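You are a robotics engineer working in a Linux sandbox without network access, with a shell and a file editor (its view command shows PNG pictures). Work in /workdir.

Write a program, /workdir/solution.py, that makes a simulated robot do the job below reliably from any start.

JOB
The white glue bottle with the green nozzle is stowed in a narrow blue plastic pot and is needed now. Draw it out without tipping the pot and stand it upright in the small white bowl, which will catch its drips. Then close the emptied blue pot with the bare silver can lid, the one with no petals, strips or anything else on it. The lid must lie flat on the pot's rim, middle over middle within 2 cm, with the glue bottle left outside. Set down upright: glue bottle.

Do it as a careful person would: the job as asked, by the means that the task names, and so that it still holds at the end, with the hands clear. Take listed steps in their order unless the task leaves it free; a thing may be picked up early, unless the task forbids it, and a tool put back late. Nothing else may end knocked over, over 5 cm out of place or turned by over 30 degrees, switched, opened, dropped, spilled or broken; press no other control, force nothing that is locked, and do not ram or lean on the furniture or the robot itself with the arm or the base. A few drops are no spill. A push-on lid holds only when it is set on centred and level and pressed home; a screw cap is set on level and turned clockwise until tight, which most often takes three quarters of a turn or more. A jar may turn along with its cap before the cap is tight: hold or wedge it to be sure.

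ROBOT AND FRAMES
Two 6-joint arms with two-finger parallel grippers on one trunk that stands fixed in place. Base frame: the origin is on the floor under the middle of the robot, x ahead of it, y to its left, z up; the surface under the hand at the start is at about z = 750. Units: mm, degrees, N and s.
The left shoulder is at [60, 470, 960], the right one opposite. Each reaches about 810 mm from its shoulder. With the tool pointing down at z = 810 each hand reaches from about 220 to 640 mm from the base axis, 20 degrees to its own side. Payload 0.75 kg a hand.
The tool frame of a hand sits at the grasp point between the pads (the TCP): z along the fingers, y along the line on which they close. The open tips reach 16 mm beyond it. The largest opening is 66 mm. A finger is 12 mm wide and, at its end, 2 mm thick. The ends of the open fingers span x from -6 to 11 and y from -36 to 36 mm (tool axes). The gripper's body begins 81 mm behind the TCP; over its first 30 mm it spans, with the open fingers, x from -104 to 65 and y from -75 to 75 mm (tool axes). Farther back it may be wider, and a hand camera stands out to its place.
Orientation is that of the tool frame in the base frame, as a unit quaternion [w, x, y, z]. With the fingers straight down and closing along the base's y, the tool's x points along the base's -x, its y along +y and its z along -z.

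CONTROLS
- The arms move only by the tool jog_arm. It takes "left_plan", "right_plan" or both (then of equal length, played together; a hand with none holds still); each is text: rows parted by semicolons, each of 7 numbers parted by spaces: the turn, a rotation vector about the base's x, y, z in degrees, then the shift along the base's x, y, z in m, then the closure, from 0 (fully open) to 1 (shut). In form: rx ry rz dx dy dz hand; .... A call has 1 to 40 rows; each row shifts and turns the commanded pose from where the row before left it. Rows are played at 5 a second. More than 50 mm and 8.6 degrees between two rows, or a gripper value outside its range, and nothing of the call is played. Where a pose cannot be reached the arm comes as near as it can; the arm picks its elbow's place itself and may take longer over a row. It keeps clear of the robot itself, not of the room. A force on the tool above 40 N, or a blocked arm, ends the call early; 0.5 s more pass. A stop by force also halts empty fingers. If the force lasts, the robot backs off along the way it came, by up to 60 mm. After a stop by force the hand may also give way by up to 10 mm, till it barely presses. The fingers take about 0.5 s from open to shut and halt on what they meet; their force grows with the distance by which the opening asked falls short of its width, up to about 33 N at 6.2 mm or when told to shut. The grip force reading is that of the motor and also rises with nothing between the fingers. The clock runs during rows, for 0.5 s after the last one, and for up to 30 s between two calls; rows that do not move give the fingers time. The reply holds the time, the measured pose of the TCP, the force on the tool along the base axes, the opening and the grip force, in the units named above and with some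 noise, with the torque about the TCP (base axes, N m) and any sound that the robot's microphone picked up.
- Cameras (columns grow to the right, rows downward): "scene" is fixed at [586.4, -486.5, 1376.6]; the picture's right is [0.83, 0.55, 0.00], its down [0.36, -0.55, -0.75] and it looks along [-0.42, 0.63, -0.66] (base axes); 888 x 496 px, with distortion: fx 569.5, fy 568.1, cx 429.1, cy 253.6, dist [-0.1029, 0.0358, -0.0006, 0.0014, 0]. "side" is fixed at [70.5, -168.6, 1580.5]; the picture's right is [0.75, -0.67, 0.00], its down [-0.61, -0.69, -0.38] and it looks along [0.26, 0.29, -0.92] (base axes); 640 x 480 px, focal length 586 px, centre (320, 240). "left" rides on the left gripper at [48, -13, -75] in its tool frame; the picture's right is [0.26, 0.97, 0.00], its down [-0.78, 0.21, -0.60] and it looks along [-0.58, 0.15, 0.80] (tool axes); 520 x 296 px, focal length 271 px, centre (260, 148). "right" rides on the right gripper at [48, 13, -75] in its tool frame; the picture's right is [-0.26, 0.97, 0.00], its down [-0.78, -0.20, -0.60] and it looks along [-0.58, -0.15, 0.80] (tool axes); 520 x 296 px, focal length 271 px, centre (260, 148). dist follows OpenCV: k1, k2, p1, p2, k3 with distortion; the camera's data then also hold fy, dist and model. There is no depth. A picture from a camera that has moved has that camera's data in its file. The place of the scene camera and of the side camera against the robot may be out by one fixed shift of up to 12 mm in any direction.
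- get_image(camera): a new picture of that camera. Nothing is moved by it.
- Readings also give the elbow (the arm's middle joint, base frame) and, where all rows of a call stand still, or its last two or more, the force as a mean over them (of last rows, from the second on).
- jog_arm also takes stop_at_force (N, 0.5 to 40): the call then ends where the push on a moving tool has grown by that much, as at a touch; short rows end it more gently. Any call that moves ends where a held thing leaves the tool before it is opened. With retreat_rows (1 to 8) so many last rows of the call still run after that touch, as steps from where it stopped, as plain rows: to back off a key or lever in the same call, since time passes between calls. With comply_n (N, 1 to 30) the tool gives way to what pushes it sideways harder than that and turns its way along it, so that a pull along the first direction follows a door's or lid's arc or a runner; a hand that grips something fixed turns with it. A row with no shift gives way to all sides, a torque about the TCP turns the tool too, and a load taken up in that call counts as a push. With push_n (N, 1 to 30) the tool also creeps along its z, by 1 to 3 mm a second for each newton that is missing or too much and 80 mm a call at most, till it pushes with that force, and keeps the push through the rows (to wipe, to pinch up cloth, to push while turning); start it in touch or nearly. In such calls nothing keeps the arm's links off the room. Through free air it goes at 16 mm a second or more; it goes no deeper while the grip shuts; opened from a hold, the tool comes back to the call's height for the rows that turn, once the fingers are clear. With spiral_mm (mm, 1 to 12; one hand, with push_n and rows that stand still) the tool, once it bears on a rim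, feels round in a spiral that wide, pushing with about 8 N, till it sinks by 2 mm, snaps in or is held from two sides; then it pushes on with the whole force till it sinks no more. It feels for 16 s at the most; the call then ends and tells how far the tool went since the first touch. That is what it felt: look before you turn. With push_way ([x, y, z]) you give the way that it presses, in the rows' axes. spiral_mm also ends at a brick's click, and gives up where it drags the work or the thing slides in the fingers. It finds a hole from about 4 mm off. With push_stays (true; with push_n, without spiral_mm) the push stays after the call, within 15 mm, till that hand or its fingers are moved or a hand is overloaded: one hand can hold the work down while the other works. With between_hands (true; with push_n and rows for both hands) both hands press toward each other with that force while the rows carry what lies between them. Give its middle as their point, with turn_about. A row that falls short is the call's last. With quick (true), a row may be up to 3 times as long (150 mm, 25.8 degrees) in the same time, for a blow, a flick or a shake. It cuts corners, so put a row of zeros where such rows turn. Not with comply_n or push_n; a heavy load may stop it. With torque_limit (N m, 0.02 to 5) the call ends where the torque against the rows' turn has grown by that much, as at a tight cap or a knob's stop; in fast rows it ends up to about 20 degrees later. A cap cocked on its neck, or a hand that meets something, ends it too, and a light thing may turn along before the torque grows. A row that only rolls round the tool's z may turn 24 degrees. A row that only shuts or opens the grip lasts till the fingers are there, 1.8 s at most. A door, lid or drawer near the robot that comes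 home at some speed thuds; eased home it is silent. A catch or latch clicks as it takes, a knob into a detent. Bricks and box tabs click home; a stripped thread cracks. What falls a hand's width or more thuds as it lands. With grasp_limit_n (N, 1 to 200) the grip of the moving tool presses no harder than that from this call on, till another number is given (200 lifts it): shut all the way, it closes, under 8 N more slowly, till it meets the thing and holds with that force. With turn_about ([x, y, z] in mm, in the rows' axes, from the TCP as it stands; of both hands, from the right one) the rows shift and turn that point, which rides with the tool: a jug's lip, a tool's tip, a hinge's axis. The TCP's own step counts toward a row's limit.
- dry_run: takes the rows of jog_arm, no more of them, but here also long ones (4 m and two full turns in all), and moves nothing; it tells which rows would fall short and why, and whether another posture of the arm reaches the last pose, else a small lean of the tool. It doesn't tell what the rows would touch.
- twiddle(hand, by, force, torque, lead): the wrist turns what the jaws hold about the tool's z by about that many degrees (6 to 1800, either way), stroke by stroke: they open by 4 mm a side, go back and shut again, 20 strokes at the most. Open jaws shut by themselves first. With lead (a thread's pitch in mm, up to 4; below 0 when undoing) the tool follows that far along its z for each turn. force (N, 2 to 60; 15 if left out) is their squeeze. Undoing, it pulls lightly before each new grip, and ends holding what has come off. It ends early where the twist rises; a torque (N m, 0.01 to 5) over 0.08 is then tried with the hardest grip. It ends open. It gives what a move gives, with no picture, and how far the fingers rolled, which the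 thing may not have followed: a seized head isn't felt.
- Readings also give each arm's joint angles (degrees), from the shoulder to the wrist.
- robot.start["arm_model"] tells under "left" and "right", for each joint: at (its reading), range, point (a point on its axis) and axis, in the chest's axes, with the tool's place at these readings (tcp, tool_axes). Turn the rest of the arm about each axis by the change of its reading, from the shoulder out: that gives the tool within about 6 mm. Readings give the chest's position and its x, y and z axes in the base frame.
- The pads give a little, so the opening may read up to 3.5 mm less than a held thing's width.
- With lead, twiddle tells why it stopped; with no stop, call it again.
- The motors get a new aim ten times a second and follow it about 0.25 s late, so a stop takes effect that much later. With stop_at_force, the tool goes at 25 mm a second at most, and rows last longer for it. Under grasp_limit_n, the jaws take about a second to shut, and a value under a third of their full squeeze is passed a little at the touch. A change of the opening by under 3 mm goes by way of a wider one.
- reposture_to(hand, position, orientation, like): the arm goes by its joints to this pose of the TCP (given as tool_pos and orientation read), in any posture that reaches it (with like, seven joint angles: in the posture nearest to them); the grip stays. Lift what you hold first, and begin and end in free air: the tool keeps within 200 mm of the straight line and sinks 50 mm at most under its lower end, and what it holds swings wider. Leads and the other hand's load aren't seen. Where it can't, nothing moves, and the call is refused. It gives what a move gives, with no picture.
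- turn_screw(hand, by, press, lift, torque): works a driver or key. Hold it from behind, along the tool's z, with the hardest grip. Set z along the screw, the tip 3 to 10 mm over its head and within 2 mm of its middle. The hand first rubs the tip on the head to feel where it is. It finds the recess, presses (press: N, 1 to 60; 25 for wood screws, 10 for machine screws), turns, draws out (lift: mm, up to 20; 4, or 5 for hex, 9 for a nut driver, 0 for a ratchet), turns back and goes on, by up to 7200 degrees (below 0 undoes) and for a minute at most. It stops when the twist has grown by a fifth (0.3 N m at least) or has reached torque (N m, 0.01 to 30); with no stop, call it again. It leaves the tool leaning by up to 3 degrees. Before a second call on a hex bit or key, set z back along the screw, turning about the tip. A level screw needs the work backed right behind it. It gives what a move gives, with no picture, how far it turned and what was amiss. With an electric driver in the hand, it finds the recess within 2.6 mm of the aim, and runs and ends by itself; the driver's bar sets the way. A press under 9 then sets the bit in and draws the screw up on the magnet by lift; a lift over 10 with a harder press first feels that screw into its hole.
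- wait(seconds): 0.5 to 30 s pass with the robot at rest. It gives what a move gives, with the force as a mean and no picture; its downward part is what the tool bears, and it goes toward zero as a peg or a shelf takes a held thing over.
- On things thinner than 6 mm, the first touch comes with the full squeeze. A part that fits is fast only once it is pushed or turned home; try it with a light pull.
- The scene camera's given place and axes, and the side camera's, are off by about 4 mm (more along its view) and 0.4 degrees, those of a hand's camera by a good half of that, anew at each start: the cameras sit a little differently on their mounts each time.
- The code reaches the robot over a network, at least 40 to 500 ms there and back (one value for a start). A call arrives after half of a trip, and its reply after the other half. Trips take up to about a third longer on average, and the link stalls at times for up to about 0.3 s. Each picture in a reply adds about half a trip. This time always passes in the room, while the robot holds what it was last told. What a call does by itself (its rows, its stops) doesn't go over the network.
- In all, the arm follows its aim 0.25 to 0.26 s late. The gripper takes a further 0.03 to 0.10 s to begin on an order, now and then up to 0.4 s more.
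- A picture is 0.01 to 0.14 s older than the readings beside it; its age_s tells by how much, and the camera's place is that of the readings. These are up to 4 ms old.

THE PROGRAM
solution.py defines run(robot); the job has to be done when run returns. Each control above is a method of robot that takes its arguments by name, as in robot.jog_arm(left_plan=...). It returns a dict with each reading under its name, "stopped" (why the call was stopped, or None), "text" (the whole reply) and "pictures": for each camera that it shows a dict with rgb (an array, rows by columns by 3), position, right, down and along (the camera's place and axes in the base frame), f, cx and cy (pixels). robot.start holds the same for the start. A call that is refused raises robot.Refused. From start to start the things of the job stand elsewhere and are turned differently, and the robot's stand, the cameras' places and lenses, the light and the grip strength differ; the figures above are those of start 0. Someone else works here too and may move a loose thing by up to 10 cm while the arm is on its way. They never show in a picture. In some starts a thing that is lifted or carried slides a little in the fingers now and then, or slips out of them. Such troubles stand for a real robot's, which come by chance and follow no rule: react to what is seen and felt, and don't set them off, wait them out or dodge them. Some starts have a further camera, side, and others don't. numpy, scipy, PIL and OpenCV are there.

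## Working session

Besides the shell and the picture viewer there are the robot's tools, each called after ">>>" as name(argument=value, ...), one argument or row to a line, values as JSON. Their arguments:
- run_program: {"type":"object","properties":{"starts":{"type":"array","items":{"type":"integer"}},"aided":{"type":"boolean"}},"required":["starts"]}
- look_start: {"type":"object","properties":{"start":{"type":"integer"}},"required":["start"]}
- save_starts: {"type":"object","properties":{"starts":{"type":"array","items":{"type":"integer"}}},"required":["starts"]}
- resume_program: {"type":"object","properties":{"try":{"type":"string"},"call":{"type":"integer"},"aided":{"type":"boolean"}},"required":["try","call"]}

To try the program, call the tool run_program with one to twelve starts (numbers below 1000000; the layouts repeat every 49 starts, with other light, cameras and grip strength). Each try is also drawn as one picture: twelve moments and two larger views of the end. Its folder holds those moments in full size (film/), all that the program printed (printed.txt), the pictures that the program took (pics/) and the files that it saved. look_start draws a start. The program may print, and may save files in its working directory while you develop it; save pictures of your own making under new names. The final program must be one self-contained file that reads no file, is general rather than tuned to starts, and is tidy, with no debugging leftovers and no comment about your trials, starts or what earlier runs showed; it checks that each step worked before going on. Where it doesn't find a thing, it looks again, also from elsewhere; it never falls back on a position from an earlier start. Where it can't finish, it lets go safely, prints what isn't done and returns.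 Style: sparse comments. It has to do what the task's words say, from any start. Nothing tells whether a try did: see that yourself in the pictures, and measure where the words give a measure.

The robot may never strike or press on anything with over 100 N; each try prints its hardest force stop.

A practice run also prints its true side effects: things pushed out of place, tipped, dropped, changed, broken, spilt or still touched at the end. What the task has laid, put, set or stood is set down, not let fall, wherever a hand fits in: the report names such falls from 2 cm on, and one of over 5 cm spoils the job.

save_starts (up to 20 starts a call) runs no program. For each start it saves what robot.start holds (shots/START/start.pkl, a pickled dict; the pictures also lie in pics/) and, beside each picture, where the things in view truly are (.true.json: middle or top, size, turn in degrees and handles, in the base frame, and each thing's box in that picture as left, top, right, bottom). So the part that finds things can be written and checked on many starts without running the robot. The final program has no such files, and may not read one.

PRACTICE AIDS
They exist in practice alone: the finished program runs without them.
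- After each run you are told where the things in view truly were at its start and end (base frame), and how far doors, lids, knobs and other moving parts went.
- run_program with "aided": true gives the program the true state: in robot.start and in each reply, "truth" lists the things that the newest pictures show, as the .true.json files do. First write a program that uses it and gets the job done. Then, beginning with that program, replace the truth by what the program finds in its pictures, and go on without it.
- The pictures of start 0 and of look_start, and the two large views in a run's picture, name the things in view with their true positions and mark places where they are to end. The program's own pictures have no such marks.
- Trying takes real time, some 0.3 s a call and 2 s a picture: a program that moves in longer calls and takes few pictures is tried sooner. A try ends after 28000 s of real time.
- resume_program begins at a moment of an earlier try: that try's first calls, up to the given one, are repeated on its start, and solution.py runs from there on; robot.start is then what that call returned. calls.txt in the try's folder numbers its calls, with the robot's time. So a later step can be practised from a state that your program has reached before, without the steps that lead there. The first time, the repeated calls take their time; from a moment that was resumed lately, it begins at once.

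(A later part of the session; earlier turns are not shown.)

>>> run_program(
  starts=[3,4,15,16,17,18,19,20,21,22],
  aided=true,
)

```text
start 3: the program ran to its end; ended at 291 s after 131 calls; force stops 0; side effects: glue bottle tipped; bead bowl tipped; bead bowl was pushed out of place; picture: runs/015_start3/film.png
truly, at the start (base frame, mm): glue bottle middle [520.0, -10.0, 812.0], turned -90.0 degrees; bead bowl top [313.0, 139.0, 757.0], turned 110.0 degrees; bare can lid middle [430.0, -210.0, 836.0], turned -90.0 degrees; plastic pot middle [520.0, -10.0, 796.0], turned -90.0 degrees; bowl middle [313.0, 139.0, 769.0], turned 110.0 degrees; glue nozzle middle [520.0, -10.0, 883.0], turned to 180.0 degrees (shut 0.0, open 180.0); bead jar middle [430.0, -210.0, 792.0], turned -90.0 degrees; glue bottle collar middle [520.0, -10.0, 865.0], turned -90.0 degrees; hot glue stick middle [581.0, 338.0, 884.0], slid to 0.0 (shut 0.0, open 44.0); glue gun switch middle [620.0, 345.0, 907.0], slid to 0.0 (shut 0.0, open 12.0); paper rose middle [651.0, 70.0, 802.0], turned -90.0 degrees; glue gun middle [671.0, 354.0, 838.0], turned 10.0 degrees; paper scrap middle [674.0, 100.0, 790.0]; paper scrap middle [692.0, 75.0, 790.0]; battery pack middle [650.0, 350.0, 761.0], turned 10.0 degrees; tassel stand middle [722.0, 67.0, 838.0], turned -90.0 degrees
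truly, at the end (base frame, mm): glue bottle middle [375.0, 154.0, 767.0], turned -79.0 degrees; bead bowl top [298.0, 138.0, 786.0], turned 101.0 degrees; bare can lid middle [430.0, -210.0, 836.0], turned -90.0 degrees; plastic pot middle [520.0, -10.0, 796.0], turned -88.0 degrees; hot glue stick middle [581.0, 338.0, 884.0], slid to 0.0 (shut 0.0, open 44.0); glue nozzle middle [444.0, 168.0, 763.0], turned to 180.0 degrees (shut 0.0, open 180.0); glue bottle collar middle [426.0, 165.0, 764.0], turned -79.0 degrees; glue gun middle [671.0, 354.0, 838.0], turned 10.0 degrees; bowl middle [309.0, 139.0, 790.0], turned 101.0 degrees; paper rose middle [651.0, 70.0, 802.0], turned -90.0 degrees; paper scrap middle [674.0, 100.0, 790.0]; bead jar middle [430.0, -210.0, 792.0], turned -90.0 degrees; paper scrap middle [692.0, 75.0, 790.0]; tassel stand middle [722.0, 67.0, 838.0], turned -90.0 degrees; battery pack middle [650.0, 350.0, 761.0], turned 10.0 degrees; wiping cloth middle [699.0, 153.0, 751.0]
truly, parts that move: glue nozzle turns from 0 (shut) to 180 (open) degrees: 180 at the start, 180 to 180 on the way, 180 at the end; hot glue stick slides from 0 (shut) to 44 (open) mm: 0 at the start, 0 to 0 on the way, 0 at the end; glue gun switch slides from 0 (shut) to 12 (open) mm: 0 at the start, 0 to 0 on the way, 0 at the end
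Not done: the glue bottle can't be found

start 4: the program ran to its end; ended at 251 s after 119 calls; force stops 0; side effects: none; picture: runs/015_start4/film.png
truly, at the start (base frame, mm): glue bottle middle [520.0, 90.0, 812.0], turned -90.0 degrees; bead bowl top [303.0, 103.0, 757.0], turned 98.0 degrees; bare can lid middle [430.0, -110.0, 836.0], turned -90.0 degrees; plastic pot middle [520.0, 90.0, 796.0], turned -90.0 degrees; glue nozzle middle [520.0, 90.0, 883.0], turned to 180.0 degrees (shut 0.0, open 180.0); glue bottle collar middle [520.0, 90.0, 865.0], turned -90.0 degrees; bowl middle [303.0, 103.0, 769.0], turned 98.0 degrees; bead jar middle [430.0, -110.0, 792.0], turned -90.0 degrees; hot glue stick middle [581.0, 438.0, 884.0], slid to 0.0 (shut 0.0, open 44.0); paper rose middle [651.0, 170.0, 802.0], turned -90.0 degrees; paper scrap middle [674.0, 200.0, 790.0]; paper scrap middle [692.0, 175.0, 790.0]; tassel stand middle [722.0, 167.0, 838.0], turned -90.0 degrees; glue gun middle [671.0, 454.0, 838.0], turned 10.0 degrees; wiping cloth middle [699.0, 253.0, 751.0]; glue gun trigger middle [666.0, 453.0, 849.0], slid to -0.0 (shut 0.0, open 10.0)
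truly, at the end (base frame, mm): glue bottle middle [305.0, 98.0, 815.0], turned -111.0 degrees; bead bowl top [304.0, 101.0, 757.0], turned 98.0 degrees; bare can lid middle [521.0, 82.0, 843.0], turned -84.0 degrees; plastic pot middle [522.0, 90.0, 796.0], turned -89.0 degrees; glue nozzle middle [305.0, 98.0, 886.0], turned to 180.0 degrees (shut 0.0, open 180.0); bead jar middle [430.0, -110.0, 792.0], turned -90.0 degrees; glue bottle collar middle [305.0, 98.0, 868.0], turned -111.0 degrees; paper sheet middle [633.0, -49.0, 750.0]; paper rose middle [716.0, 46.0, 801.0], turned -90.0 degrees; paper rose middle [651.0, 170.0, 802.0], turned -90.0 degrees; can lid with two petals middle [710.0, -119.0, 791.0], turned -90.0 degrees; pencil middle [747.0, 10.0, 793.0], turned 68.0 degrees; bowl middle [304.0, 101.0, 769.0], turned 98.0 degrees; paper petal middle [744.0, -94.0, 801.0]; tassel stand middle [722.0, 167.0, 838.0], turned -90.0 degrees; paper scrap middle [692.0, 175.0, 790.0]
truly, parts that move: glue nozzle turns from 0 (shut) to 180 (open) degrees: 180 at the start, 180 to 180 on the way, 180 at the end; hot glue stick slides from 0 (shut) to 44 (open) mm: 0 at the start, 0 to 0 on the way, 0 at the end; glue gun trigger slides from 0 (shut) to 10 (open) mm: -0 at the start, -0 to -0 on the way, -0 at the end

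start 15: the program ran to its end; ended at 323 s after 155 calls; force stops 0; side effects: none; picture: runs/015_start15/film.png
truly, at the start (base frame, mm): glue bottle middle [470.0, 40.0, 812.0], turned -90.0 degrees; bead bowl top [227.0, 196.0, 757.0], turned -99.0 degrees; bare can lid middle [380.0, -160.0, 836.0], turned -90.0 degrees; plastic pot middle [470.0, 40.0, 796.0], turned -90.0 degrees; glue nozzle middle [470.0, 40.0, 883.0], turned to 180.0 degrees (shut 0.0, open 180.0); glue bottle collar middle [470.0, 40.0, 865.0], turned -90.0 degrees; bowl middle [227.0, 196.0, 769.0], turned -99.0 degrees; hot glue stick middle [531.0, 388.0, 884.0], slid to 0.0 (shut 0.0, open 44.0); glue gun switch middle [570.0, 395.0, 907.0], slid to 0.0 (shut 0.0, open 12.0); paper rose middle [601.0, 120.0, 802.0], turned -90.0 degrees; paper sheet middle [570.0, -270.0, 751.0]; paper scrap middle [624.0, 150.0, 790.0]; bead jar middle [380.0, -160.0, 792.0], turned -90.0 degrees; paper scrap middle [642.0, 125.0, 790.0]; glue gun middle [621.0, 404.0, 838.0], turned 10.0 degrees; tassel stand middle [672.0, 117.0, 838.0], turned -90.0 degrees
truly, at the end (base frame, mm): glue bottle middle [224.0, 196.0, 815.0], turned -66.0 degrees; bead bowl top [226.0, 198.0, 757.0], turned -100.0 degrees; bare can lid middle [464.0, 17.0, 843.0], turned -65.0 degrees; plastic pot middle [463.0, 27.0, 796.0], turned -79.0 degrees; bead jar middle [380.0, -160.0, 792.0], turned -90.0 degrees; paper sheet middle [583.0, -99.0, 750.0]; glue nozzle middle [224.0, 196.0, 886.0], turned to 180.0 degrees (shut 0.0, open 180.0); glue bottle collar middle [224.0, 196.0, 868.0], turned -66.0 degrees; paper rose middle [666.0, -4.0, 801.0], turned -90.0 degrees; can lid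 with two petals middle [660.0, -169.0, 791.0], turned -90.0 degrees; paper rose middle [601.0, 120.0, 802.0], turned -90.0 degrees; pencil middle [697.0, -40.0, 793.0], turned 68.0 degrees; paper petal middle [694.0, -144.0, 801.0]; paper petal middle [703.0, -166.0, 802.0]; tassel stand middle [672.0, 117.0, 838.0], turned -90.0 degrees; paper scrap middle [722.0, -73.0, 790.0]
truly, parts that move: glue nozzle turns from 0 (shut) to 180 (open) degrees: 180 at the start, 180 to 180 on the way, 180 at the end; hot glue stick slides from 0 (shut) to 44 (open) mm: 0 at the start, 0 to 0 on the way, 0 at the end; glue gun switch slides from 0 (shut) to 12 (open) mm: 0 at the start, 0 to 0 on the way, 0 at the end

start 16: the program ran to its end; ended at 343 s after 164 calls; force stops 0; side effects: none; picture: runs/015_start16/film.png
truly, at the start (base frame, mm): glue bottle middle [470.0, -10.0, 812.0], turned -90.0 degrees; bead bowl top [273.0, -5.0, 757.0], turned -116.0 degrees; bare can lid middle [380.0, -210.0, 836.0], turned -90.0 degrees; plastic pot middle [470.0, -10.0, 796.0], turned -90.0 degrees; glue nozzle middle [470.0, -10.0, 883.0], turned to 180.0 degrees (shut 0.0, open 180.0); glue bottle collar middle [470.0, -10.0, 865.0], turned -90.0 degrees; bowl middle [273.0, -5.0, 769.0], turned -116.0 degrees; bead jar middle [380.0, -210.0, 792.0], turned -90.0 degrees; hot glue stick middle [531.0, 338.0, 884.0], slid to 0.0 (shut 0.0, open 44.0); paper rose middle [601.0, 70.0, 802.0], turned -90.0 degrees; glue gun switch middle [571.0, 345.0, 907.0], slid to 0.0 (shut 0.0, open 12.0); paper scrap middle [624.0, 100.0, 790.0]; paper scrap middle [642.0, 75.0, 790.0]; tassel stand middle [672.0, 67.0, 838.0], turned -90.0 degrees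; glue gun middle [621.0, 354.0, 838.0], turned 10.0 degrees; wiping cloth middle [649.0, 153.0, 751.0]
truly, at the end (base frame, mm): glue bottle middle [272.0, -4.0, 815.0], turned -68.0 degrees; bead bowl top [273.0, -3.0, 757.0], turned -117.0 degrees; bare can lid middle [460.0, -20.0, 843.0], turned -55.0 degrees; plastic pot middle [460.0, -15.0, 796.0], turned -88.0 degrees; glue nozzle middle [272.0, -4.0, 886.0], turned to 180.0 degrees (shut 0.0, open 180.0); glue bottle collar middle [272.0, -4.0, 868.0], turned -68.0 degrees; bead jar middle [380.0, -210.0, 792.0], turned -90.0 degrees; paper sheet middle [583.0, -149.0, 750.0]; paper rose middle [666.0, -54.0, 801.0], turned -90.0 degrees; paper rose middle [601.0, 70.0, 802.0], turned -90.0 degrees; can lid with two petals middle [659.0, -219.0, 791.0], turned -90.0 degrees; pencil middle [697.0, -90.0, 793.0], turned 68.0 degrees; paper petal middle [694.0, -194.0, 801.0]; tassel stand middle [672.0, 67.0, 838.0], turned -90.0 degrees; paper petal middle [703.0, -216.0, 802.0]; paper scrap middle [722.0, -123.0, 790.0]
truly, parts that move: glue nozzle turns from 0 (shut) to 180 (open) degrees: 180 at the start, 180 to 180 on the way, 180 at the end; hot glue stick slides from 0 (shut) to 44 (open) mm: 0 at the start, 0 to 0 on the way, 0 at the end; glue gun switch slides from 0 (shut) to 12 (open) mm: 0 at the start, 0 to 0 on the way, 0 at the end

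start 17: the program ran to its end; ended at 222 s after 116 calls; force stops 0; side effects: none; picture: runs/015_start17/film.png
truly, at the start (base frame, mm): glue bottle middle [470.0, -10.0, 812.0], turned -90.0 degrees; bead bowl top [231.0, -90.0, 757.0], turned -145.0 degrees; bare can lid middle [380.0, -210.0, 836.0], turned -90.0 degrees; plastic pot middle [470.0, -10.0, 796.0], turned -90.0 degrees; glue nozzle middle [470.0, -10.0, 883.0], turned to 180.0 degrees (shut 0.0, open 180.0); glue bottle collar middle [470.0, -10.0, 865.0], turned -90.0 degrees; bowl middle [231.0, -90.0, 769.0], turned -145.0 degrees; bead jar middle [380.0, -210.0, 792.0], turned -90.0 degrees; paper sheet middle [570.0, -320.0, 751.0]; ruler middle [685.0, -304.0, 791.0], turned -121.0 degrees; can lid middle [725.0, -415.0, 791.0], turned -90.0 degrees; paper strip middle [707.0, -329.0, 792.0]; paper rose middle [601.0, 70.0, 802.0], turned -90.0 degrees; paper strip middle [732.0, -372.0, 794.0]; paper strip middle [734.0, -373.0, 795.0]; paper strip middle [732.0, -368.0, 793.0]
truly, at the end (base frame, mm): glue bottle middle [234.0, -89.0, 815.0], turned -101.0 degrees; bare can lid middle [474.0, -20.0, 843.0], turned -65.0 degrees; plastic pot middle [472.0, -10.0, 796.0], turned -88.0 degrees; bead jar middle [380.0, -210.0, 792.0], turned -90.0 degrees; paper sheet middle [583.0, -149.0, 750.0]; paper rose middle [666.0, -54.0, 801.0], turned -90.0 degrees; paper rose middle [601.0, 70.0, 802.0], turned -90.0 degrees; glue nozzle middle [234.0, -89.0, 886.0], turned to 180.0 degrees (shut 0.0, open 180.0); can lid with two petals middle [660.0, -219.0, 791.0], turned -90.0 degrees; glue bottle collar middle [234.0, -89.0, 868.0], turned -101.0 degrees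; pencil middle [697.0, -90.0, 793.0], turned 68.0 degrees; paper petal middle [694.0, -194.0, 801.0]; tassel stand middle [672.0, 67.0, 838.0], turned -90.0 degrees; paper petal middle [703.0, -216.0, 802.0]; paper scrap middle [722.0, -123.0, 790.0]; paper scrap middle [642.0, 75.0, 790.0]
truly, parts that move: glue nozzle turns from 0 (shut) to 180 (open) degrees: 180 at the start, 180 to 180 on the way, 180 at the end; hot glue stick slides from 0 (shut) to 44 (open) mm: 0 at the start, 0 to 0 on the way, 0 at the end; glue gun switch slides from 0 (shut) to 12 (open) mm: 0 at the start, 0 to 0 on the way, 0 at the end; glue gun trigger slides from 0 (shut) to 10 (open) mm: -0 at the start, -0 to -0 on the way, -0 at the end

start 18: the program ran to its end; ended at 312 s after 151 calls; force stops 0; side effects: none; picture: runs/015_start18/film.png
truly, at the start (base frame, mm): glue bottle middle [470.0, -10.0, 812.0], turned -90.0 degrees; bead bowl top [267.0, 73.0, 757.0], turned -85.0 degrees; bare can lid middle [380.0, -210.0, 836.0], turned -90.0 degrees; plastic pot middle [470.0, -10.0, 796.0], turned -90.0 degrees; bead jar middle [380.0, -210.0, 792.0], turned -90.0 degrees; glue nozzle middle [470.0, -10.0, 883.0], turned to 180.0 degrees (shut 0.0, open 180.0); glue bottle collar middle [470.0, -10.0, 865.0], turned -90.0 degrees; bowl middle [267.0, 73.0, 769.0], turned -85.0 degrees; paper sheet middle [570.0, -320.0, 751.0]; paper sheet middle [583.0, -149.0, 750.0]; can lid with two petals middle [660.0, -219.0, 791.0], turned -90.0 degrees; paper petal middle [694.0, -194.0, 801.0]; ruler middle [685.0, -304.0, 791.0], turned -121.0 degrees; paper petal middle [703.0, -216.0, 802.0]; paper rose middle [666.0, -54.0, 801.0],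 turned -90.0 degrees; paper strip middle [707.0, -329.0, 792.0]
truly, at the end (base frame, mm): glue bottle middle [267.0, 70.0, 815.0], turned -99.0 degrees; bead bowl top [267.0, 73.0, 757.0], turned -85.0 degrees; bare can lid middle [476.0, -18.0, 843.0], turned -64.0 degrees; plastic pot middle [471.0, -7.0, 796.0], turned -90.0 degrees; glue nozzle middle [267.0, 70.0, 886.0], turned to 180.0 degrees (shut 0.0, open 180.0); glue bottle collar middle [267.0, 70.0, 868.0], turned -99.0 degrees; bead jar middle [380.0, -210.0, 792.0], turned -90.0 degrees; paper sheet middle [583.0, -149.0, 750.0]; paper rose middle [666.0, -54.0, 801.0], turned -90.0 degrees; paper rose middle [601.0, 70.0, 802.0], turned -90.0 degrees; can lid with two petals middle [660.0, -219.0, 791.0], turned -90.0 degrees; pencil middle [697.0, -90.0, 793.0], turned 68.0 degrees; paper petal middle [694.0, -194.0, 801.0]; tassel stand middle [672.0, 67.0, 838.0], turned -90.0 degrees; paper petal middle [703.0, -216.0, 802.0]; paper scrap middle [722.0, -123.0, 790.0]
truly, parts that move: glue nozzle turns from 0 (shut) to 180 (open) degrees: 180 at the start, 180 to 180 on the way, 180 at the end; glue gun trigger slides from 0 (shut) to 10 (open) mm: -0 at the start, -0 to -0 on the way, -0 at the end; hot glue stick slides from 0 (shut) to 44 (open) mm: 0 at the start, 0 to 0 on the way, 0 at the end; glue gun switch slides from 0 (shut) to 12 (open) mm: 0 at the start, 0 to 0 on the way, 0 at the end

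start 19: the program ran to its end; ended at 240 s after 122 calls; force stops 0; side effects: none; picture: runs/015_start19/film.png
truly, at the start (base frame, mm): glue bottle middle [470.0, 40.0, 812.0], turned -90.0 degrees; bead bowl top [277.0, 207.0, 757.0], turned -37.0 degrees; bare can lid middle [380.0, -160.0, 836.0], turned -90.0 degrees; plastic pot middle [470.0, 40.0, 796.0], turned -90.0 degrees; glue nozzle middle [470.0, 40.0, 883.0], turned to 180.0 degrees (shut 0.0, open 180.0); hot glue stick middle [531.0, 388.0, 884.0], slid to 0.0 (shut 0.0, open 44.0); bead jar middle [380.0, -160.0, 792.0], turned -90.0 degrees; glue bottle collar middle [470.0, 40.0, 865.0], turned -90.0 degrees; glue gun switch middle [571.0, 395.0, 907.0], slid to 0.0 (shut 0.0, open 12.0); bowl middle [277.0, 207.0, 769.0], turned -37.0 degrees; glue gun middle [621.0, 404.0, 838.0], turned 10.0 degrees; glue gun trigger middle [616.0, 403.0, 849.0], slid to -0.0 (shut 0.0, open 10.0); paper rose middle [601.0, 120.0, 802.0], turned -90.0 degrees; paper scrap middle [624.0, 150.0, 790.0]; paper scrap middle [642.0, 125.0, 790.0]; tassel stand middle [672.0, 117.0, 838.0], turned -90.0 degrees
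truly, at the end (base frame, mm): glue bottle middle [278.0, 206.0, 815.0], turned -90.0 degrees; bead bowl top [277.0, 207.0, 757.0], turned -37.0 degrees; bare can lid middle [474.0, 33.0, 843.0], turned -64.0 degrees; plastic pot middle [472.0, 41.0, 796.0], turned -90.0 degrees; glue nozzle middle [278.0, 206.0, 886.0], turned to 180.0 degrees (shut 0.0, open 180.0); glue bottle collar middle [278.0, 206.0, 868.0], turned -90.0 degrees; bead jar middle [380.0, -160.0, 792.0], turned -90.0 degrees; paper sheet middle [583.0, -99.0, 750.0]; paper rose middle [666.0, -4.0, 801.0], turned -90.0 degrees; paper rose middle [601.0, 120.0, 802.0], turned -90.0 degrees; can lid with two petals middle [659.0, -169.0, 791.0], turned -90.0 degrees; pencil middle [697.0, -40.0, 793.0], turned 68.0 degrees; paper petal middle [694.0, -144.0, 801.0]; tassel stand middle [672.0, 117.0, 838.0], turned -90.0 degrees; paper scrap middle [642.0, 125.0, 790.0]; paper scrap middle [722.0, -73.0, 790.0]
truly, parts that move: glue nozzle turns from 0 (shut) to 180 (open) degrees: 180 at the start, 180 to 180 on the way, 180 at the end; hot glue stick slides from 0 (shut) to 44 (open) mm: 0 at the start, 0 to 0 on the way, 0 at the end; glue gun switch slides from 0 (shut) to 12 (open) mm: 0 at the start, 0 to 0 on the way, 0 at the end; glue gun trigger slides from 0 (shut) to 10 (open) mm: -0 at the start, -0 to -0 on the way, -0 at the end

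start 20: the program ran to its end; ended at 253 s after 114 calls; force stops 0; side effects: none; picture: runs/015_start20/film.png
truly, at the start (base frame, mm): glue bottle middle [520.0, 40.0, 812.0], turned -90.0 degrees; bead bowl top [400.0, 156.0, 757.0], turned 20.0 degrees; bare can lid middle [430.0, -160.0, 836.0], turned -90.0 degrees; plastic pot middle [520.0, 40.0, 796.0], turned -90.0 degrees; glue nozzle middle [520.0, 40.0, 883.0], turned to 180.0 degrees (shut 0.0, open 180.0); glue bottle collar middle [520.0, 40.0, 865.0], turned -90.0 degrees; bowl middle [400.0, 156.0, 769.0], turned 20.0 degrees; bead jar middle [430.0, -160.0, 792.0], turned -90.0 degrees
truly, at the end (base frame, mm): glue bottle middle [401.0, 153.0, 815.0], turned -90.0 degrees; bead bowl top [400.0, 156.0, 757.0], turned 20.0 degrees; bare can lid middle [524.0, 30.0, 843.0], turned -76.0 degrees; plastic pot middle [523.0, 34.0, 796.0], turned -92.0 degrees; glue nozzle middle [401.0, 153.0, 886.0], turned to 180.0 degrees (shut 0.0, open 180.0); glue bottle collar middle [401.0, 153.0, 868.0], turned -90.0 degrees; bead jar middle [430.0, -160.0, 792.0], turned -90.0 degrees; paper sheet middle [633.0, -99.0, 750.0]; paper rose middle [716.0, -4.0, 801.0], turned -90.0 degrees; paper rose middle [651.0, 120.0, 802.0], turned -90.0 degrees; can lid with two petals middle [709.0, -169.0, 791.0], turned -90.0 degrees; pencil middle [747.0, -40.0, 793.0], turned 68.0 degrees; paper petal middle [744.0, -144.0, 801.0]; tassel stand middle [722.0, 117.0, 838.0], turned -90.0 degrees; bowl middle [400.0, 156.0, 769.0], turned 20.0 degrees; paper petal middle [753.0, -166.0, 802.0]
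truly, parts that move: glue nozzle turns from 0 (shut) to 180 (open) degrees: 180 at the start, 180 to 180 on the way, 180 at the end; hot glue stick slides from 0 (shut) to 44 (open) mm: 0 at the start, 0 to 0 on the way, 0 at the end; glue gun switch slides from 0 (shut) to 12 (open) mm: 0 at the start, 0 to 0 on the way, 0 at the end; glue gun trigger slides from 0 (shut) to 10 (open) mm: -0 at the start, -0 to -0 on the way, -0 at the end

start 21: the program ran to its end; ended at 225 s after 109 calls; force stops 0; side effects: none; picture: runs/015_start21/film.png
truly, at the start (base frame, mm): glue bottle middle [470.0, 90.0, 812.0], turned -90.0 degrees; bead bowl top [259.0, 144.0, 757.0], turned -62.0 degrees; bare can lid middle [380.0, -110.0, 836.0], turned -90.0 degrees; plastic pot middle [470.0, 90.0, 796.0], turned -90.0 degrees; glue nozzle middle [470.0, 90.0, 883.0], turned to 180.0 degrees (shut 0.0, open 180.0); bead jar middle [380.0, -110.0, 792.0], turned -90.0 degrees; glue bottle collar middle [470.0, 90.0, 865.0], turned -90.0 degrees; bowl middle [259.0, 144.0, 769.0], turned -62.0 degrees; paper rose middle [601.0, 170.0, 802.0], turned -90.0 degrees; glue gun middle [621.0, 454.0, 838.0], turned 10.0 degrees; paper scrap middle [624.0, 200.0, 790.0]; paper sheet middle [583.0, -49.0, 750.0]; paper scrap middle [642.0, 175.0, 790.0]; tassel stand middle [672.0, 167.0, 838.0], turned -90.0 degrees; paper sheet middle [570.0, -220.0, 751.0]; can lid with two petals middle [660.0, -119.0, 791.0], turned -90.0 degrees
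truly, at the end (base frame, mm): glue bottle middle [256.0, 141.0, 815.0], turned -106.0 degrees; bead bowl top [259.0, 143.0, 757.0], turned -62.0 degrees; bare can lid middle [473.0, 82.0, 843.0], turned -74.0 degrees; plastic pot middle [473.0, 85.0, 796.0], turned -94.0 degrees; glue nozzle middle [256.0, 141.0, 886.0], turned to 180.0 degrees (shut 0.0, open 180.0); glue bottle collar middle [256.0, 141.0, 868.0], turned -106.0 degrees; bead jar middle [380.0, -110.0, 792.0], turned -90.0 degrees; paper sheet middle [583.0, -49.0, 750.0]; paper rose middle [666.0, 46.0, 801.0], turned -90.0 degrees; paper rose middle [601.0, 170.0, 802.0], turned -90.0 degrees; can lid with two petals middle [660.0, -119.0, 791.0], turned -90.0 degrees; pencil middle [697.0, 10.0, 793.0], turned 68.0 degrees; paper petal middle [694.0, -94.0, 801.0]; tassel stand middle [672.0, 167.0, 838.0], turned -90.0 degrees; paper scrap middle [642.0, 175.0, 790.0]; paper petal middle [703.0, -116.0, 802.0]
truly, parts that move: glue nozzle turns from 0 (shut) to 180 (open) degrees: 180 at the start, 180 to 180 on the way, 180 at the end; hot glue stick slides from 0 (shut) to 44 (open) mm: 0 at the start, 0 to 0 on the way, 0 at the end; glue gun switch slides from 0 (shut) to 12 (open) mm: 0 at the start, 0 to 0 on the way, 0 at the end

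start 22: the program ran to its end; ended at 88 s after 49 calls; force stops 0; side effects: glue bottle tipped; glue bottle was dropped, not set down; picture: runs/015_start22/film.png
truly, at the start (base frame, mm): glue bottle middle [520.0, -10.0, 812.0], turned -90.0 degrees; bead bowl top [263.0, 75.0, 757.0], turned -53.0 degrees; bare can lid middle [430.0, -210.0, 836.0], turned -90.0 degrees; plastic pot middle [520.0, -10.0, 796.0], turned -90.0 degrees; glue nozzle middle [520.0, -10.0, 883.0], turned to 180.0 degrees (shut 0.0, open 180.0); bowl middle [263.0, 75.0, 769.0], turned -53.0 degrees; glue bottle collar middle [520.0, -10.0, 865.0], turned -90.0 degrees; bead jar middle [430.0, -210.0, 792.0], turned -90.0 degrees; hot glue stick middle [581.0, 338.0, 884.0], slid to 0.0 (shut 0.0, open 44.0); glue gun switch middle [621.0, 345.0, 907.0], slid to 0.0 (shut 0.0, open 12.0); paper rose middle [651.0, 70.0, 802.0], turned -90.0 degrees; paper scrap middle [674.0, 100.0, 790.0]; paper scrap middle [692.0, 75.0, 790.0]; glue gun middle [671.0, 354.0, 838.0], turned 10.0 degrees; tassel stand middle [722.0, 67.0, 838.0], turned -90.0 degrees; paper sheet middle [633.0, -149.0, 750.0]
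truly, at the end (base frame, mm): glue bottle middle [332.0, -51.0, 764.0], turned -19.0 degrees; bead bowl top [263.0, 75.0, 757.0], turned -53.0 degrees; bare can lid middle [430.0, -210.0, 836.0], turned -90.0 degrees; plastic pot middle [521.0, -6.0, 796.0], turned -90.0 degrees; hot glue stick middle [581.0, 338.0, 884.0], slid to 0.0 (shut 0.0, open 44.0); glue gun switch middle [621.0, 345.0, 907.0], slid to 0.0 (shut 0.0, open 12.0); glue gun middle [671.0, 354.0, 838.0], turned 10.0 degrees; glue gun trigger middle [666.0, 353.0, 849.0], slid to -0.0 (shut 0.0, open 10.0); paper rose middle [651.0, 70.0, 802.0], turned -90.0 degrees; paper scrap middle [674.0, 100.0, 790.0]; bead jar middle [430.0, -210.0, 792.0], turned -90.0 degrees; paper scrap middle [692.0, 75.0, 790.0]; tassel stand middle [722.0, 67.0, 838.0], turned -90.0 degrees; battery pack middle [650.0, 350.0, 761.0], turned 10.0 degrees; wiping cloth middle [699.0, 153.0, 751.0]; bowl middle [263.0, 75.0, 769.0], turned -53.0 degrees
truly, parts that move: glue nozzle turns from 0 (shut) to 180 (open) degrees: 180 at the start, 180 to 180 on the way, 180 at the end; hot glue stick slides from 0 (shut) to 44 (open) mm: 0 at the start, 0 to 0 on the way, 0 at the end; glue gun switch slides from 0 (shut) to 12 (open) mm: 0 at the start, 0 to 0 on the way, 0 at the end; glue gun trigger slides from 0 (shut) to 10 (open) mm: -0 at the start, -0 to -0 on the way, -0 at the end
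Not done: the glue bottle can't be found
```

```bash
cd /workdir; python rep.py 015
```

```text
  3 t0 foot(-1,-4) [41 bottle didn't come to rest in bowl] foot(-7,1) [61 bottle didn't come to rest in bowl] foot(-12,0) [80 bottle didn't come to rest in bowl] foot(-19,7) [115 glue bottle [306. 136. 787.] failed] END bot(66,15,-23)t94 lid(-90,-200,40)t0 bowl:21mm,-9deg,t70 | lbowl.65 lbottle.26
  4 t1 foot(1,-3) plan(9,80,4,100) ld(-7,-2) ld(-1,-8) END bot(1,-3,46)t0 lid(-1,-8,47)t0 | lbowl.78 lbottle.62 rlid.60 lpot.47 llid.80
 15 [26 26 row 34 (left): held thing left tool;] [26 left was stopped on its way] [46 46 row 11 (left): held thing left tool;] [46 left was stopped on its way] t1 foot(-3,-3) plan(21,100,4,100) ld(-5,-5) ld(1,-10) END bot(-2,-2,46)t0 lid(1,-10,47)t0 pot:15mm,11deg,t0 | lbowl.12 lbottle.61 rlid.51 lpot.56 llid.70
 16 [27 27 row 29 (left): held thing left tool;] [27 left was stopped on its way] t0 foot(4,-6) [67 bottle didn't come to rest in bowl] foot(4,-8) plan(48,110,10,100) ld(-2,-3) ld(0,-5) END bot(-1,-1,46)t0 lid(0,-5,47)t0 pot:11mm,2deg,t0 | lbowl.61 lbottle.62 rlid.58 lpot.42 llid.84
 17 t4 foot(3,0) plan(36,100,4,100) ld(-3,-5) ld(3,-10) END bot(3,1,46)t0 lid(2,-10,47)t0 | lbowl.57 lbottle.74 rlid.52 lpot.55 llid.71
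 18 t2 foot(-1,-3) [63 blue pot [466. -16. 842.] failed] [71 blue pot [466. -16. 842.] failed] [79 blue pot [466. -20. 842.] failed] [87 blue pot [466. -20. 842.] failed] plan(32,100,4,100) ld(1,-4) ld(5,-10) END bot(0,-3,46)t0 lid(5,-11,47)t0 | lbowl.79 lbottle.61 rlid.57 lpot.36 llid.65
 19 t1 foot(1,-1) plan(36,100,4,100) ld(-1,-4) ld(2,-8) END bot(1,-1,46)t0 lid(2,-8,47)t0 | lbowl.59 lbottle.63 rlid.61 lpot.39 llid.68
 20 t2 foot(1,-1) plan(21,90,10,100) ld(-4,-5) ld(2,-5) END bot(1,-3,46)t0 lid(1,-4,47)t0 pot:7mm,-2deg,t0 | lbowl.78 lbottle.63 rlid.53 lpot.39 llid.74
 21 t1 foot(-3,-3) plan(21,90,10,100) ld(-4,-3) ld(0,-2) END bot(-3,-2,46)t0 lid(0,-3,47)t0 pot:6mm,-4deg,t0 | lbowl.79 lbottle.66 rlid.52 lpot.42 llid.77
 22 t5 [30 30 row 15 (left): held thing left tool;] [30 left was stopped on its way] [33 glue bottle [514.  -8. 865.] failed] END bot(69,-126,-5)t90 lid(-91,-204,40)t0 | lbowl.93 lbottle.00
```

```bash
cd /workdir && ls && wc -l src/*.py && cat src/arm.py
```

```text
__pycache__
build.sh
dev.py
ed.py
fits.py
kin.py
lib.py
mont.py
pics
pnp.py
rep.py
runs
shots
solution.py
src
start0
summ.py
t_band.py
t_bowl.py
t_pot.py
t_prof.py
t_surv2.py
t_survey.py
t_track.py
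v
  192 src/arm.py
  347 src/job.py
   59 src/job0.py
   63 src/job1.py
   37 src/rec.py
  214 src/see.py
   21 src/t1.py
   10 src/x1.py
  943 total
from collections import namedtuple
from itertools import chain, product

import cv2
import numpy as np
from scipy import ndimage
from scipy.linalg import block_diag
from scipy.spatial.transform import Rotation

UP = np.array([0.0, 0.0, 1.0])
JOINTS = [0, 1, 3, 4, 5, 6]
FRICTION = np.array([[-0.18] * 6, [0.18] * 6])
SAG = np.array([[0, 4.9, 2.0, 0, 0, 0], [0, 0.6, 0, 0, 0, 0]])


class Trouble(Exception):
    pass


class Lost(Trouble):
    pass


def turn(vector):
    return Rotation.from_rotvec(vector, degrees=True).as_matrix()


def turn_of(matrix):
    return Rotation.from_matrix(matrix).as_rotvec(degrees=True)


def unit(vector):
    return vector / np.linalg.norm(vector, axis=-1, keepdims=True)


def heading(azimuth):
    return np.array([np.cos(np.radians(azimuth)), np.sin(np.radians(azimuth)), 0.0])


def tool_axes(azimuth, pitch, roll):
    """Fingers along an azimuth, pitched down; at roll 180 the camera is on top."""
    return turn(azimuth * UP) @ turn([0, 90 + pitch, 0]) @ turn(roll * UP)


class Arm:
    """One arm, steered by its readings, with the joints' friction band fed forward."""

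    def __init__(self, robot, hand):
        self.robot, self.hand = robot, hand
        self.side = 1 if hand == "left" else -1
        model = robot.start["arm_model"][hand]
        chest = np.array(robot.start["chest position"])
        self.zero = np.array(model["at"])[JOINTS]
        self.limits = np.array(model["range"])[JOINTS]
        self.points = np.array(model["point"])[JOINTS] + chest
        self.axes = unit(np.array(model["axis"])[JOINTS])
        self.home = np.array(model["tcp"]) + chest, turn(turn_of(np.array(model["tool_axes"]).T))
        self.learnt = np.zeros((2, 6))
        self.skew, self.skew_doubt, self.skew_posture = np.zeros(3), 3.0, self.zero
        self.closure = 0.0
        self.read(robot.start)
        self.aim = self.pos, self.rot

    def read(self, reply):
        self.pos = np.array(reply[self.hand + "_tool_pos"], float)
        self.rot = Rotation.from_quat(np.roll(reply[self.hand + "_orientation"], -1)).as_matrix()
        self.width = reply[self.hand + "_width"]
        self.angles = np.array(reply[self.hand + "_joint angles"], float)[JOINTS]

    @property
    def true_axes(self):
        return self.rot @ turn(self.skew)

    def point(self, tip):
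        return self.pos + self.true_axes @ tip

    def skew_drift(self, posture):
        """By how many degrees the hand's true turn may have changed against its readings since a posture."""
        return min(0.2 + 0.04 * np.abs(self.angles - posture).max(), 3.0)

    def forward(self, angles):
        rot, shift, points, axes = np.eye(3), np.zeros(3), [], []
        for point, axis, joint in zip(self.points, self.axes, turn(self.axes * (angles - self.zero)[:, None])):
            points.append(rot @ point + shift)
            axes.append(rot @ axis)
            shift = shift + rot @ (point - joint @ point)
            rot = rot @ joint
        return rot @ self.home[0] + shift, rot @ self.home[1], np.array(points), np.array(axes)

    def solve(self, pos, rot, angles):
        """Joint angles for a pose, and whether they reach it clear of the limits."""
        for _ in range(30):
            here, now, points, axes = self.forward(angles)
            miss = np.r_[pos - here, 200 * np.radians(turn_of(rot @ now.T))]
            if np.linalg.norm(miss) < 0.05:
                break
            jacobian = np.r_[np.cross(axes, here - points).T, 200 * axes.T]
            step = np.degrees(jacobian.T @ np.linalg.solve(jacobian @ jacobian.T + 25 * np.eye(6), miss))
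            angles = angles + step * min(1, 25 / np.abs(step).max())
        room = np.minimum(angles - self.limits[:, 0], self.limits[:, 1] - angles)
        return angles, bool(np.linalg.norm(miss) < 1 and room.min() > 3)

    def play(self, aims):
        """Lead the hand through these poses; False if it was stopped on the way."""
        rows = []
        for pos, rot in aims:
            swing, shift = turn_of(rot @ self.aim[1].T), pos - self.aim[0]
            parts = int(max(np.linalg.norm(swing) / 8, np.linalg.norm(shift) / 45)) + 1
            rows += [" ".join("%.6f" % value for value in [*swing / parts, *shift / parts / 1000, self.closure])] * parts
            self.aim = pos, rot
        for first in range(0, len(rows), 40):
            reply = self.robot.jog_arm(**{self.hand + "_plan": ";".join(rows[first:first + 40])})
            self.read(reply)
            if reply["stopped"]:
                self.aim = self.pos, self.rot
                return False
        return True

    def band(self, angles):
        """How far each joint's aim must lead it, going down and going up; it grows with the load's lever."""
        tcp, _, points, axes = self.forward(angles)
        lever = np.cross(axes, (tcp + points[4]) / 2 - points)[:, 2] / 1000
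        return FRICTION + SAG * lever + self.learnt

    def travel(self, pos, rot, speed=25, learn=True):
        """One straight pass to a pose, at so many mm a row."""
        swing = turn_of(rot @ self.rot.T)
        count = int(min(36, max(np.linalg.norm(pos - self.pos) / speed, np.linalg.norm(swing) / 5) + 2))
        path = [self.solve(self.pos, self.rot, self.angles)[0]]
        for part in np.arange(1, count + 1) / count:
            path.append(self.solve(self.pos + part * (pos - self.pos), turn(part * swing) @ self.rot, path[-1])[0])
        lead = self.solve(*self.aim, path[0])[0] - path[0]
        held, way, aims = path[0], np.zeros(6), []
        for row in range(1, count + 1):
            ahead = path[min(row + 1, count)]
            moved = np.abs(ahead - held) > 0.06
            way, held = np.where(moved, np.sign(ahead - held), way), np.where(moved, ahead, held)
            band = self.band(path[row])
            before, lead = lead, np.where(way == 0, band.mean(0), np.where(way > 0, band[1], band[0]))
            if row == 1:
                aims = [path[0] + before + part * (lead - before) for part in (0.5, 0.85)]
            aims.append(path[row] + lead)
        arrived = self.play([self.forward(angles)[:2] for angles in aims + aims[-1:] * 2])
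        if learn and arrived:
            short = path[-1] - self.solve(self.pos, self.rot, self.angles)[0]
            self.learnt = np.clip(self.learnt + 0.3 * np.clip(short, -0.6, 0.6) * [way < 0, way > 0], -1, 1)
        return arrived

    def go(self, point, axes, speed=25, within=3.0, tip=np.zeros(3)):
        """Bring a point of the tool to a place, with the tool truly along these axes."""
        pos, rot = point - axes @ tip, axes @ turn(-self.skew)
        for _ in range(3):
            if not self.travel(pos, rot, speed):
                raise Trouble("the %s hand was stopped on its way" % self.hand)
            if np.linalg.norm(self.pos - pos) < within:
                return
        if np.linalg.norm(self.pos - pos) > within + 12:
            raise Trouble("the %s hand can't get where it should" % self.hand)

    def lower(self, depth):
        """Sink in small steps till the hand lags behind, which means it bears on something."""
        start, rot = self.pos, self.rot
        for step in np.arange(2.5, depth + 2.5, 2.5):
            if not self.travel(start - step * UP, rot, learn=False) or self.pos[2] - (start[2] - step) > 4:
                return True
        return False

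    def rise(self, height):
        if self.pos[2] < height - 15:
            self.go(np.r_[self.pos[:2], height], self.true_axes, 15, 15)

    def reaches(self, pos, rot):
        return self.solve(pos, rot, self.angles)[1]

    def swing_to(self, pos, rot, postures):
        """Go by the joints to a pose, in the first of these postures that the arm can get to."""
        for posture in postures:
            angles, reached = self.solve(pos, rot, np.array(posture, float))
            if not reached:
                continue
            try:
                self.read(self.robot.reposture_to(hand=self.hand, position=pos.tolist(), like=np.insert(angles, 2, 0).tolist(),
                                                  orientation=np.roll(Rotation.from_matrix(rot).as_quat(), 1).tolist()))
            except self.robot.Refused:
                continue
            self.aim = pos, rot
            return True
        return False

    def grip(self, *closures):
        for self.closure in closures:
            self.play([self.aim] * 2)
```

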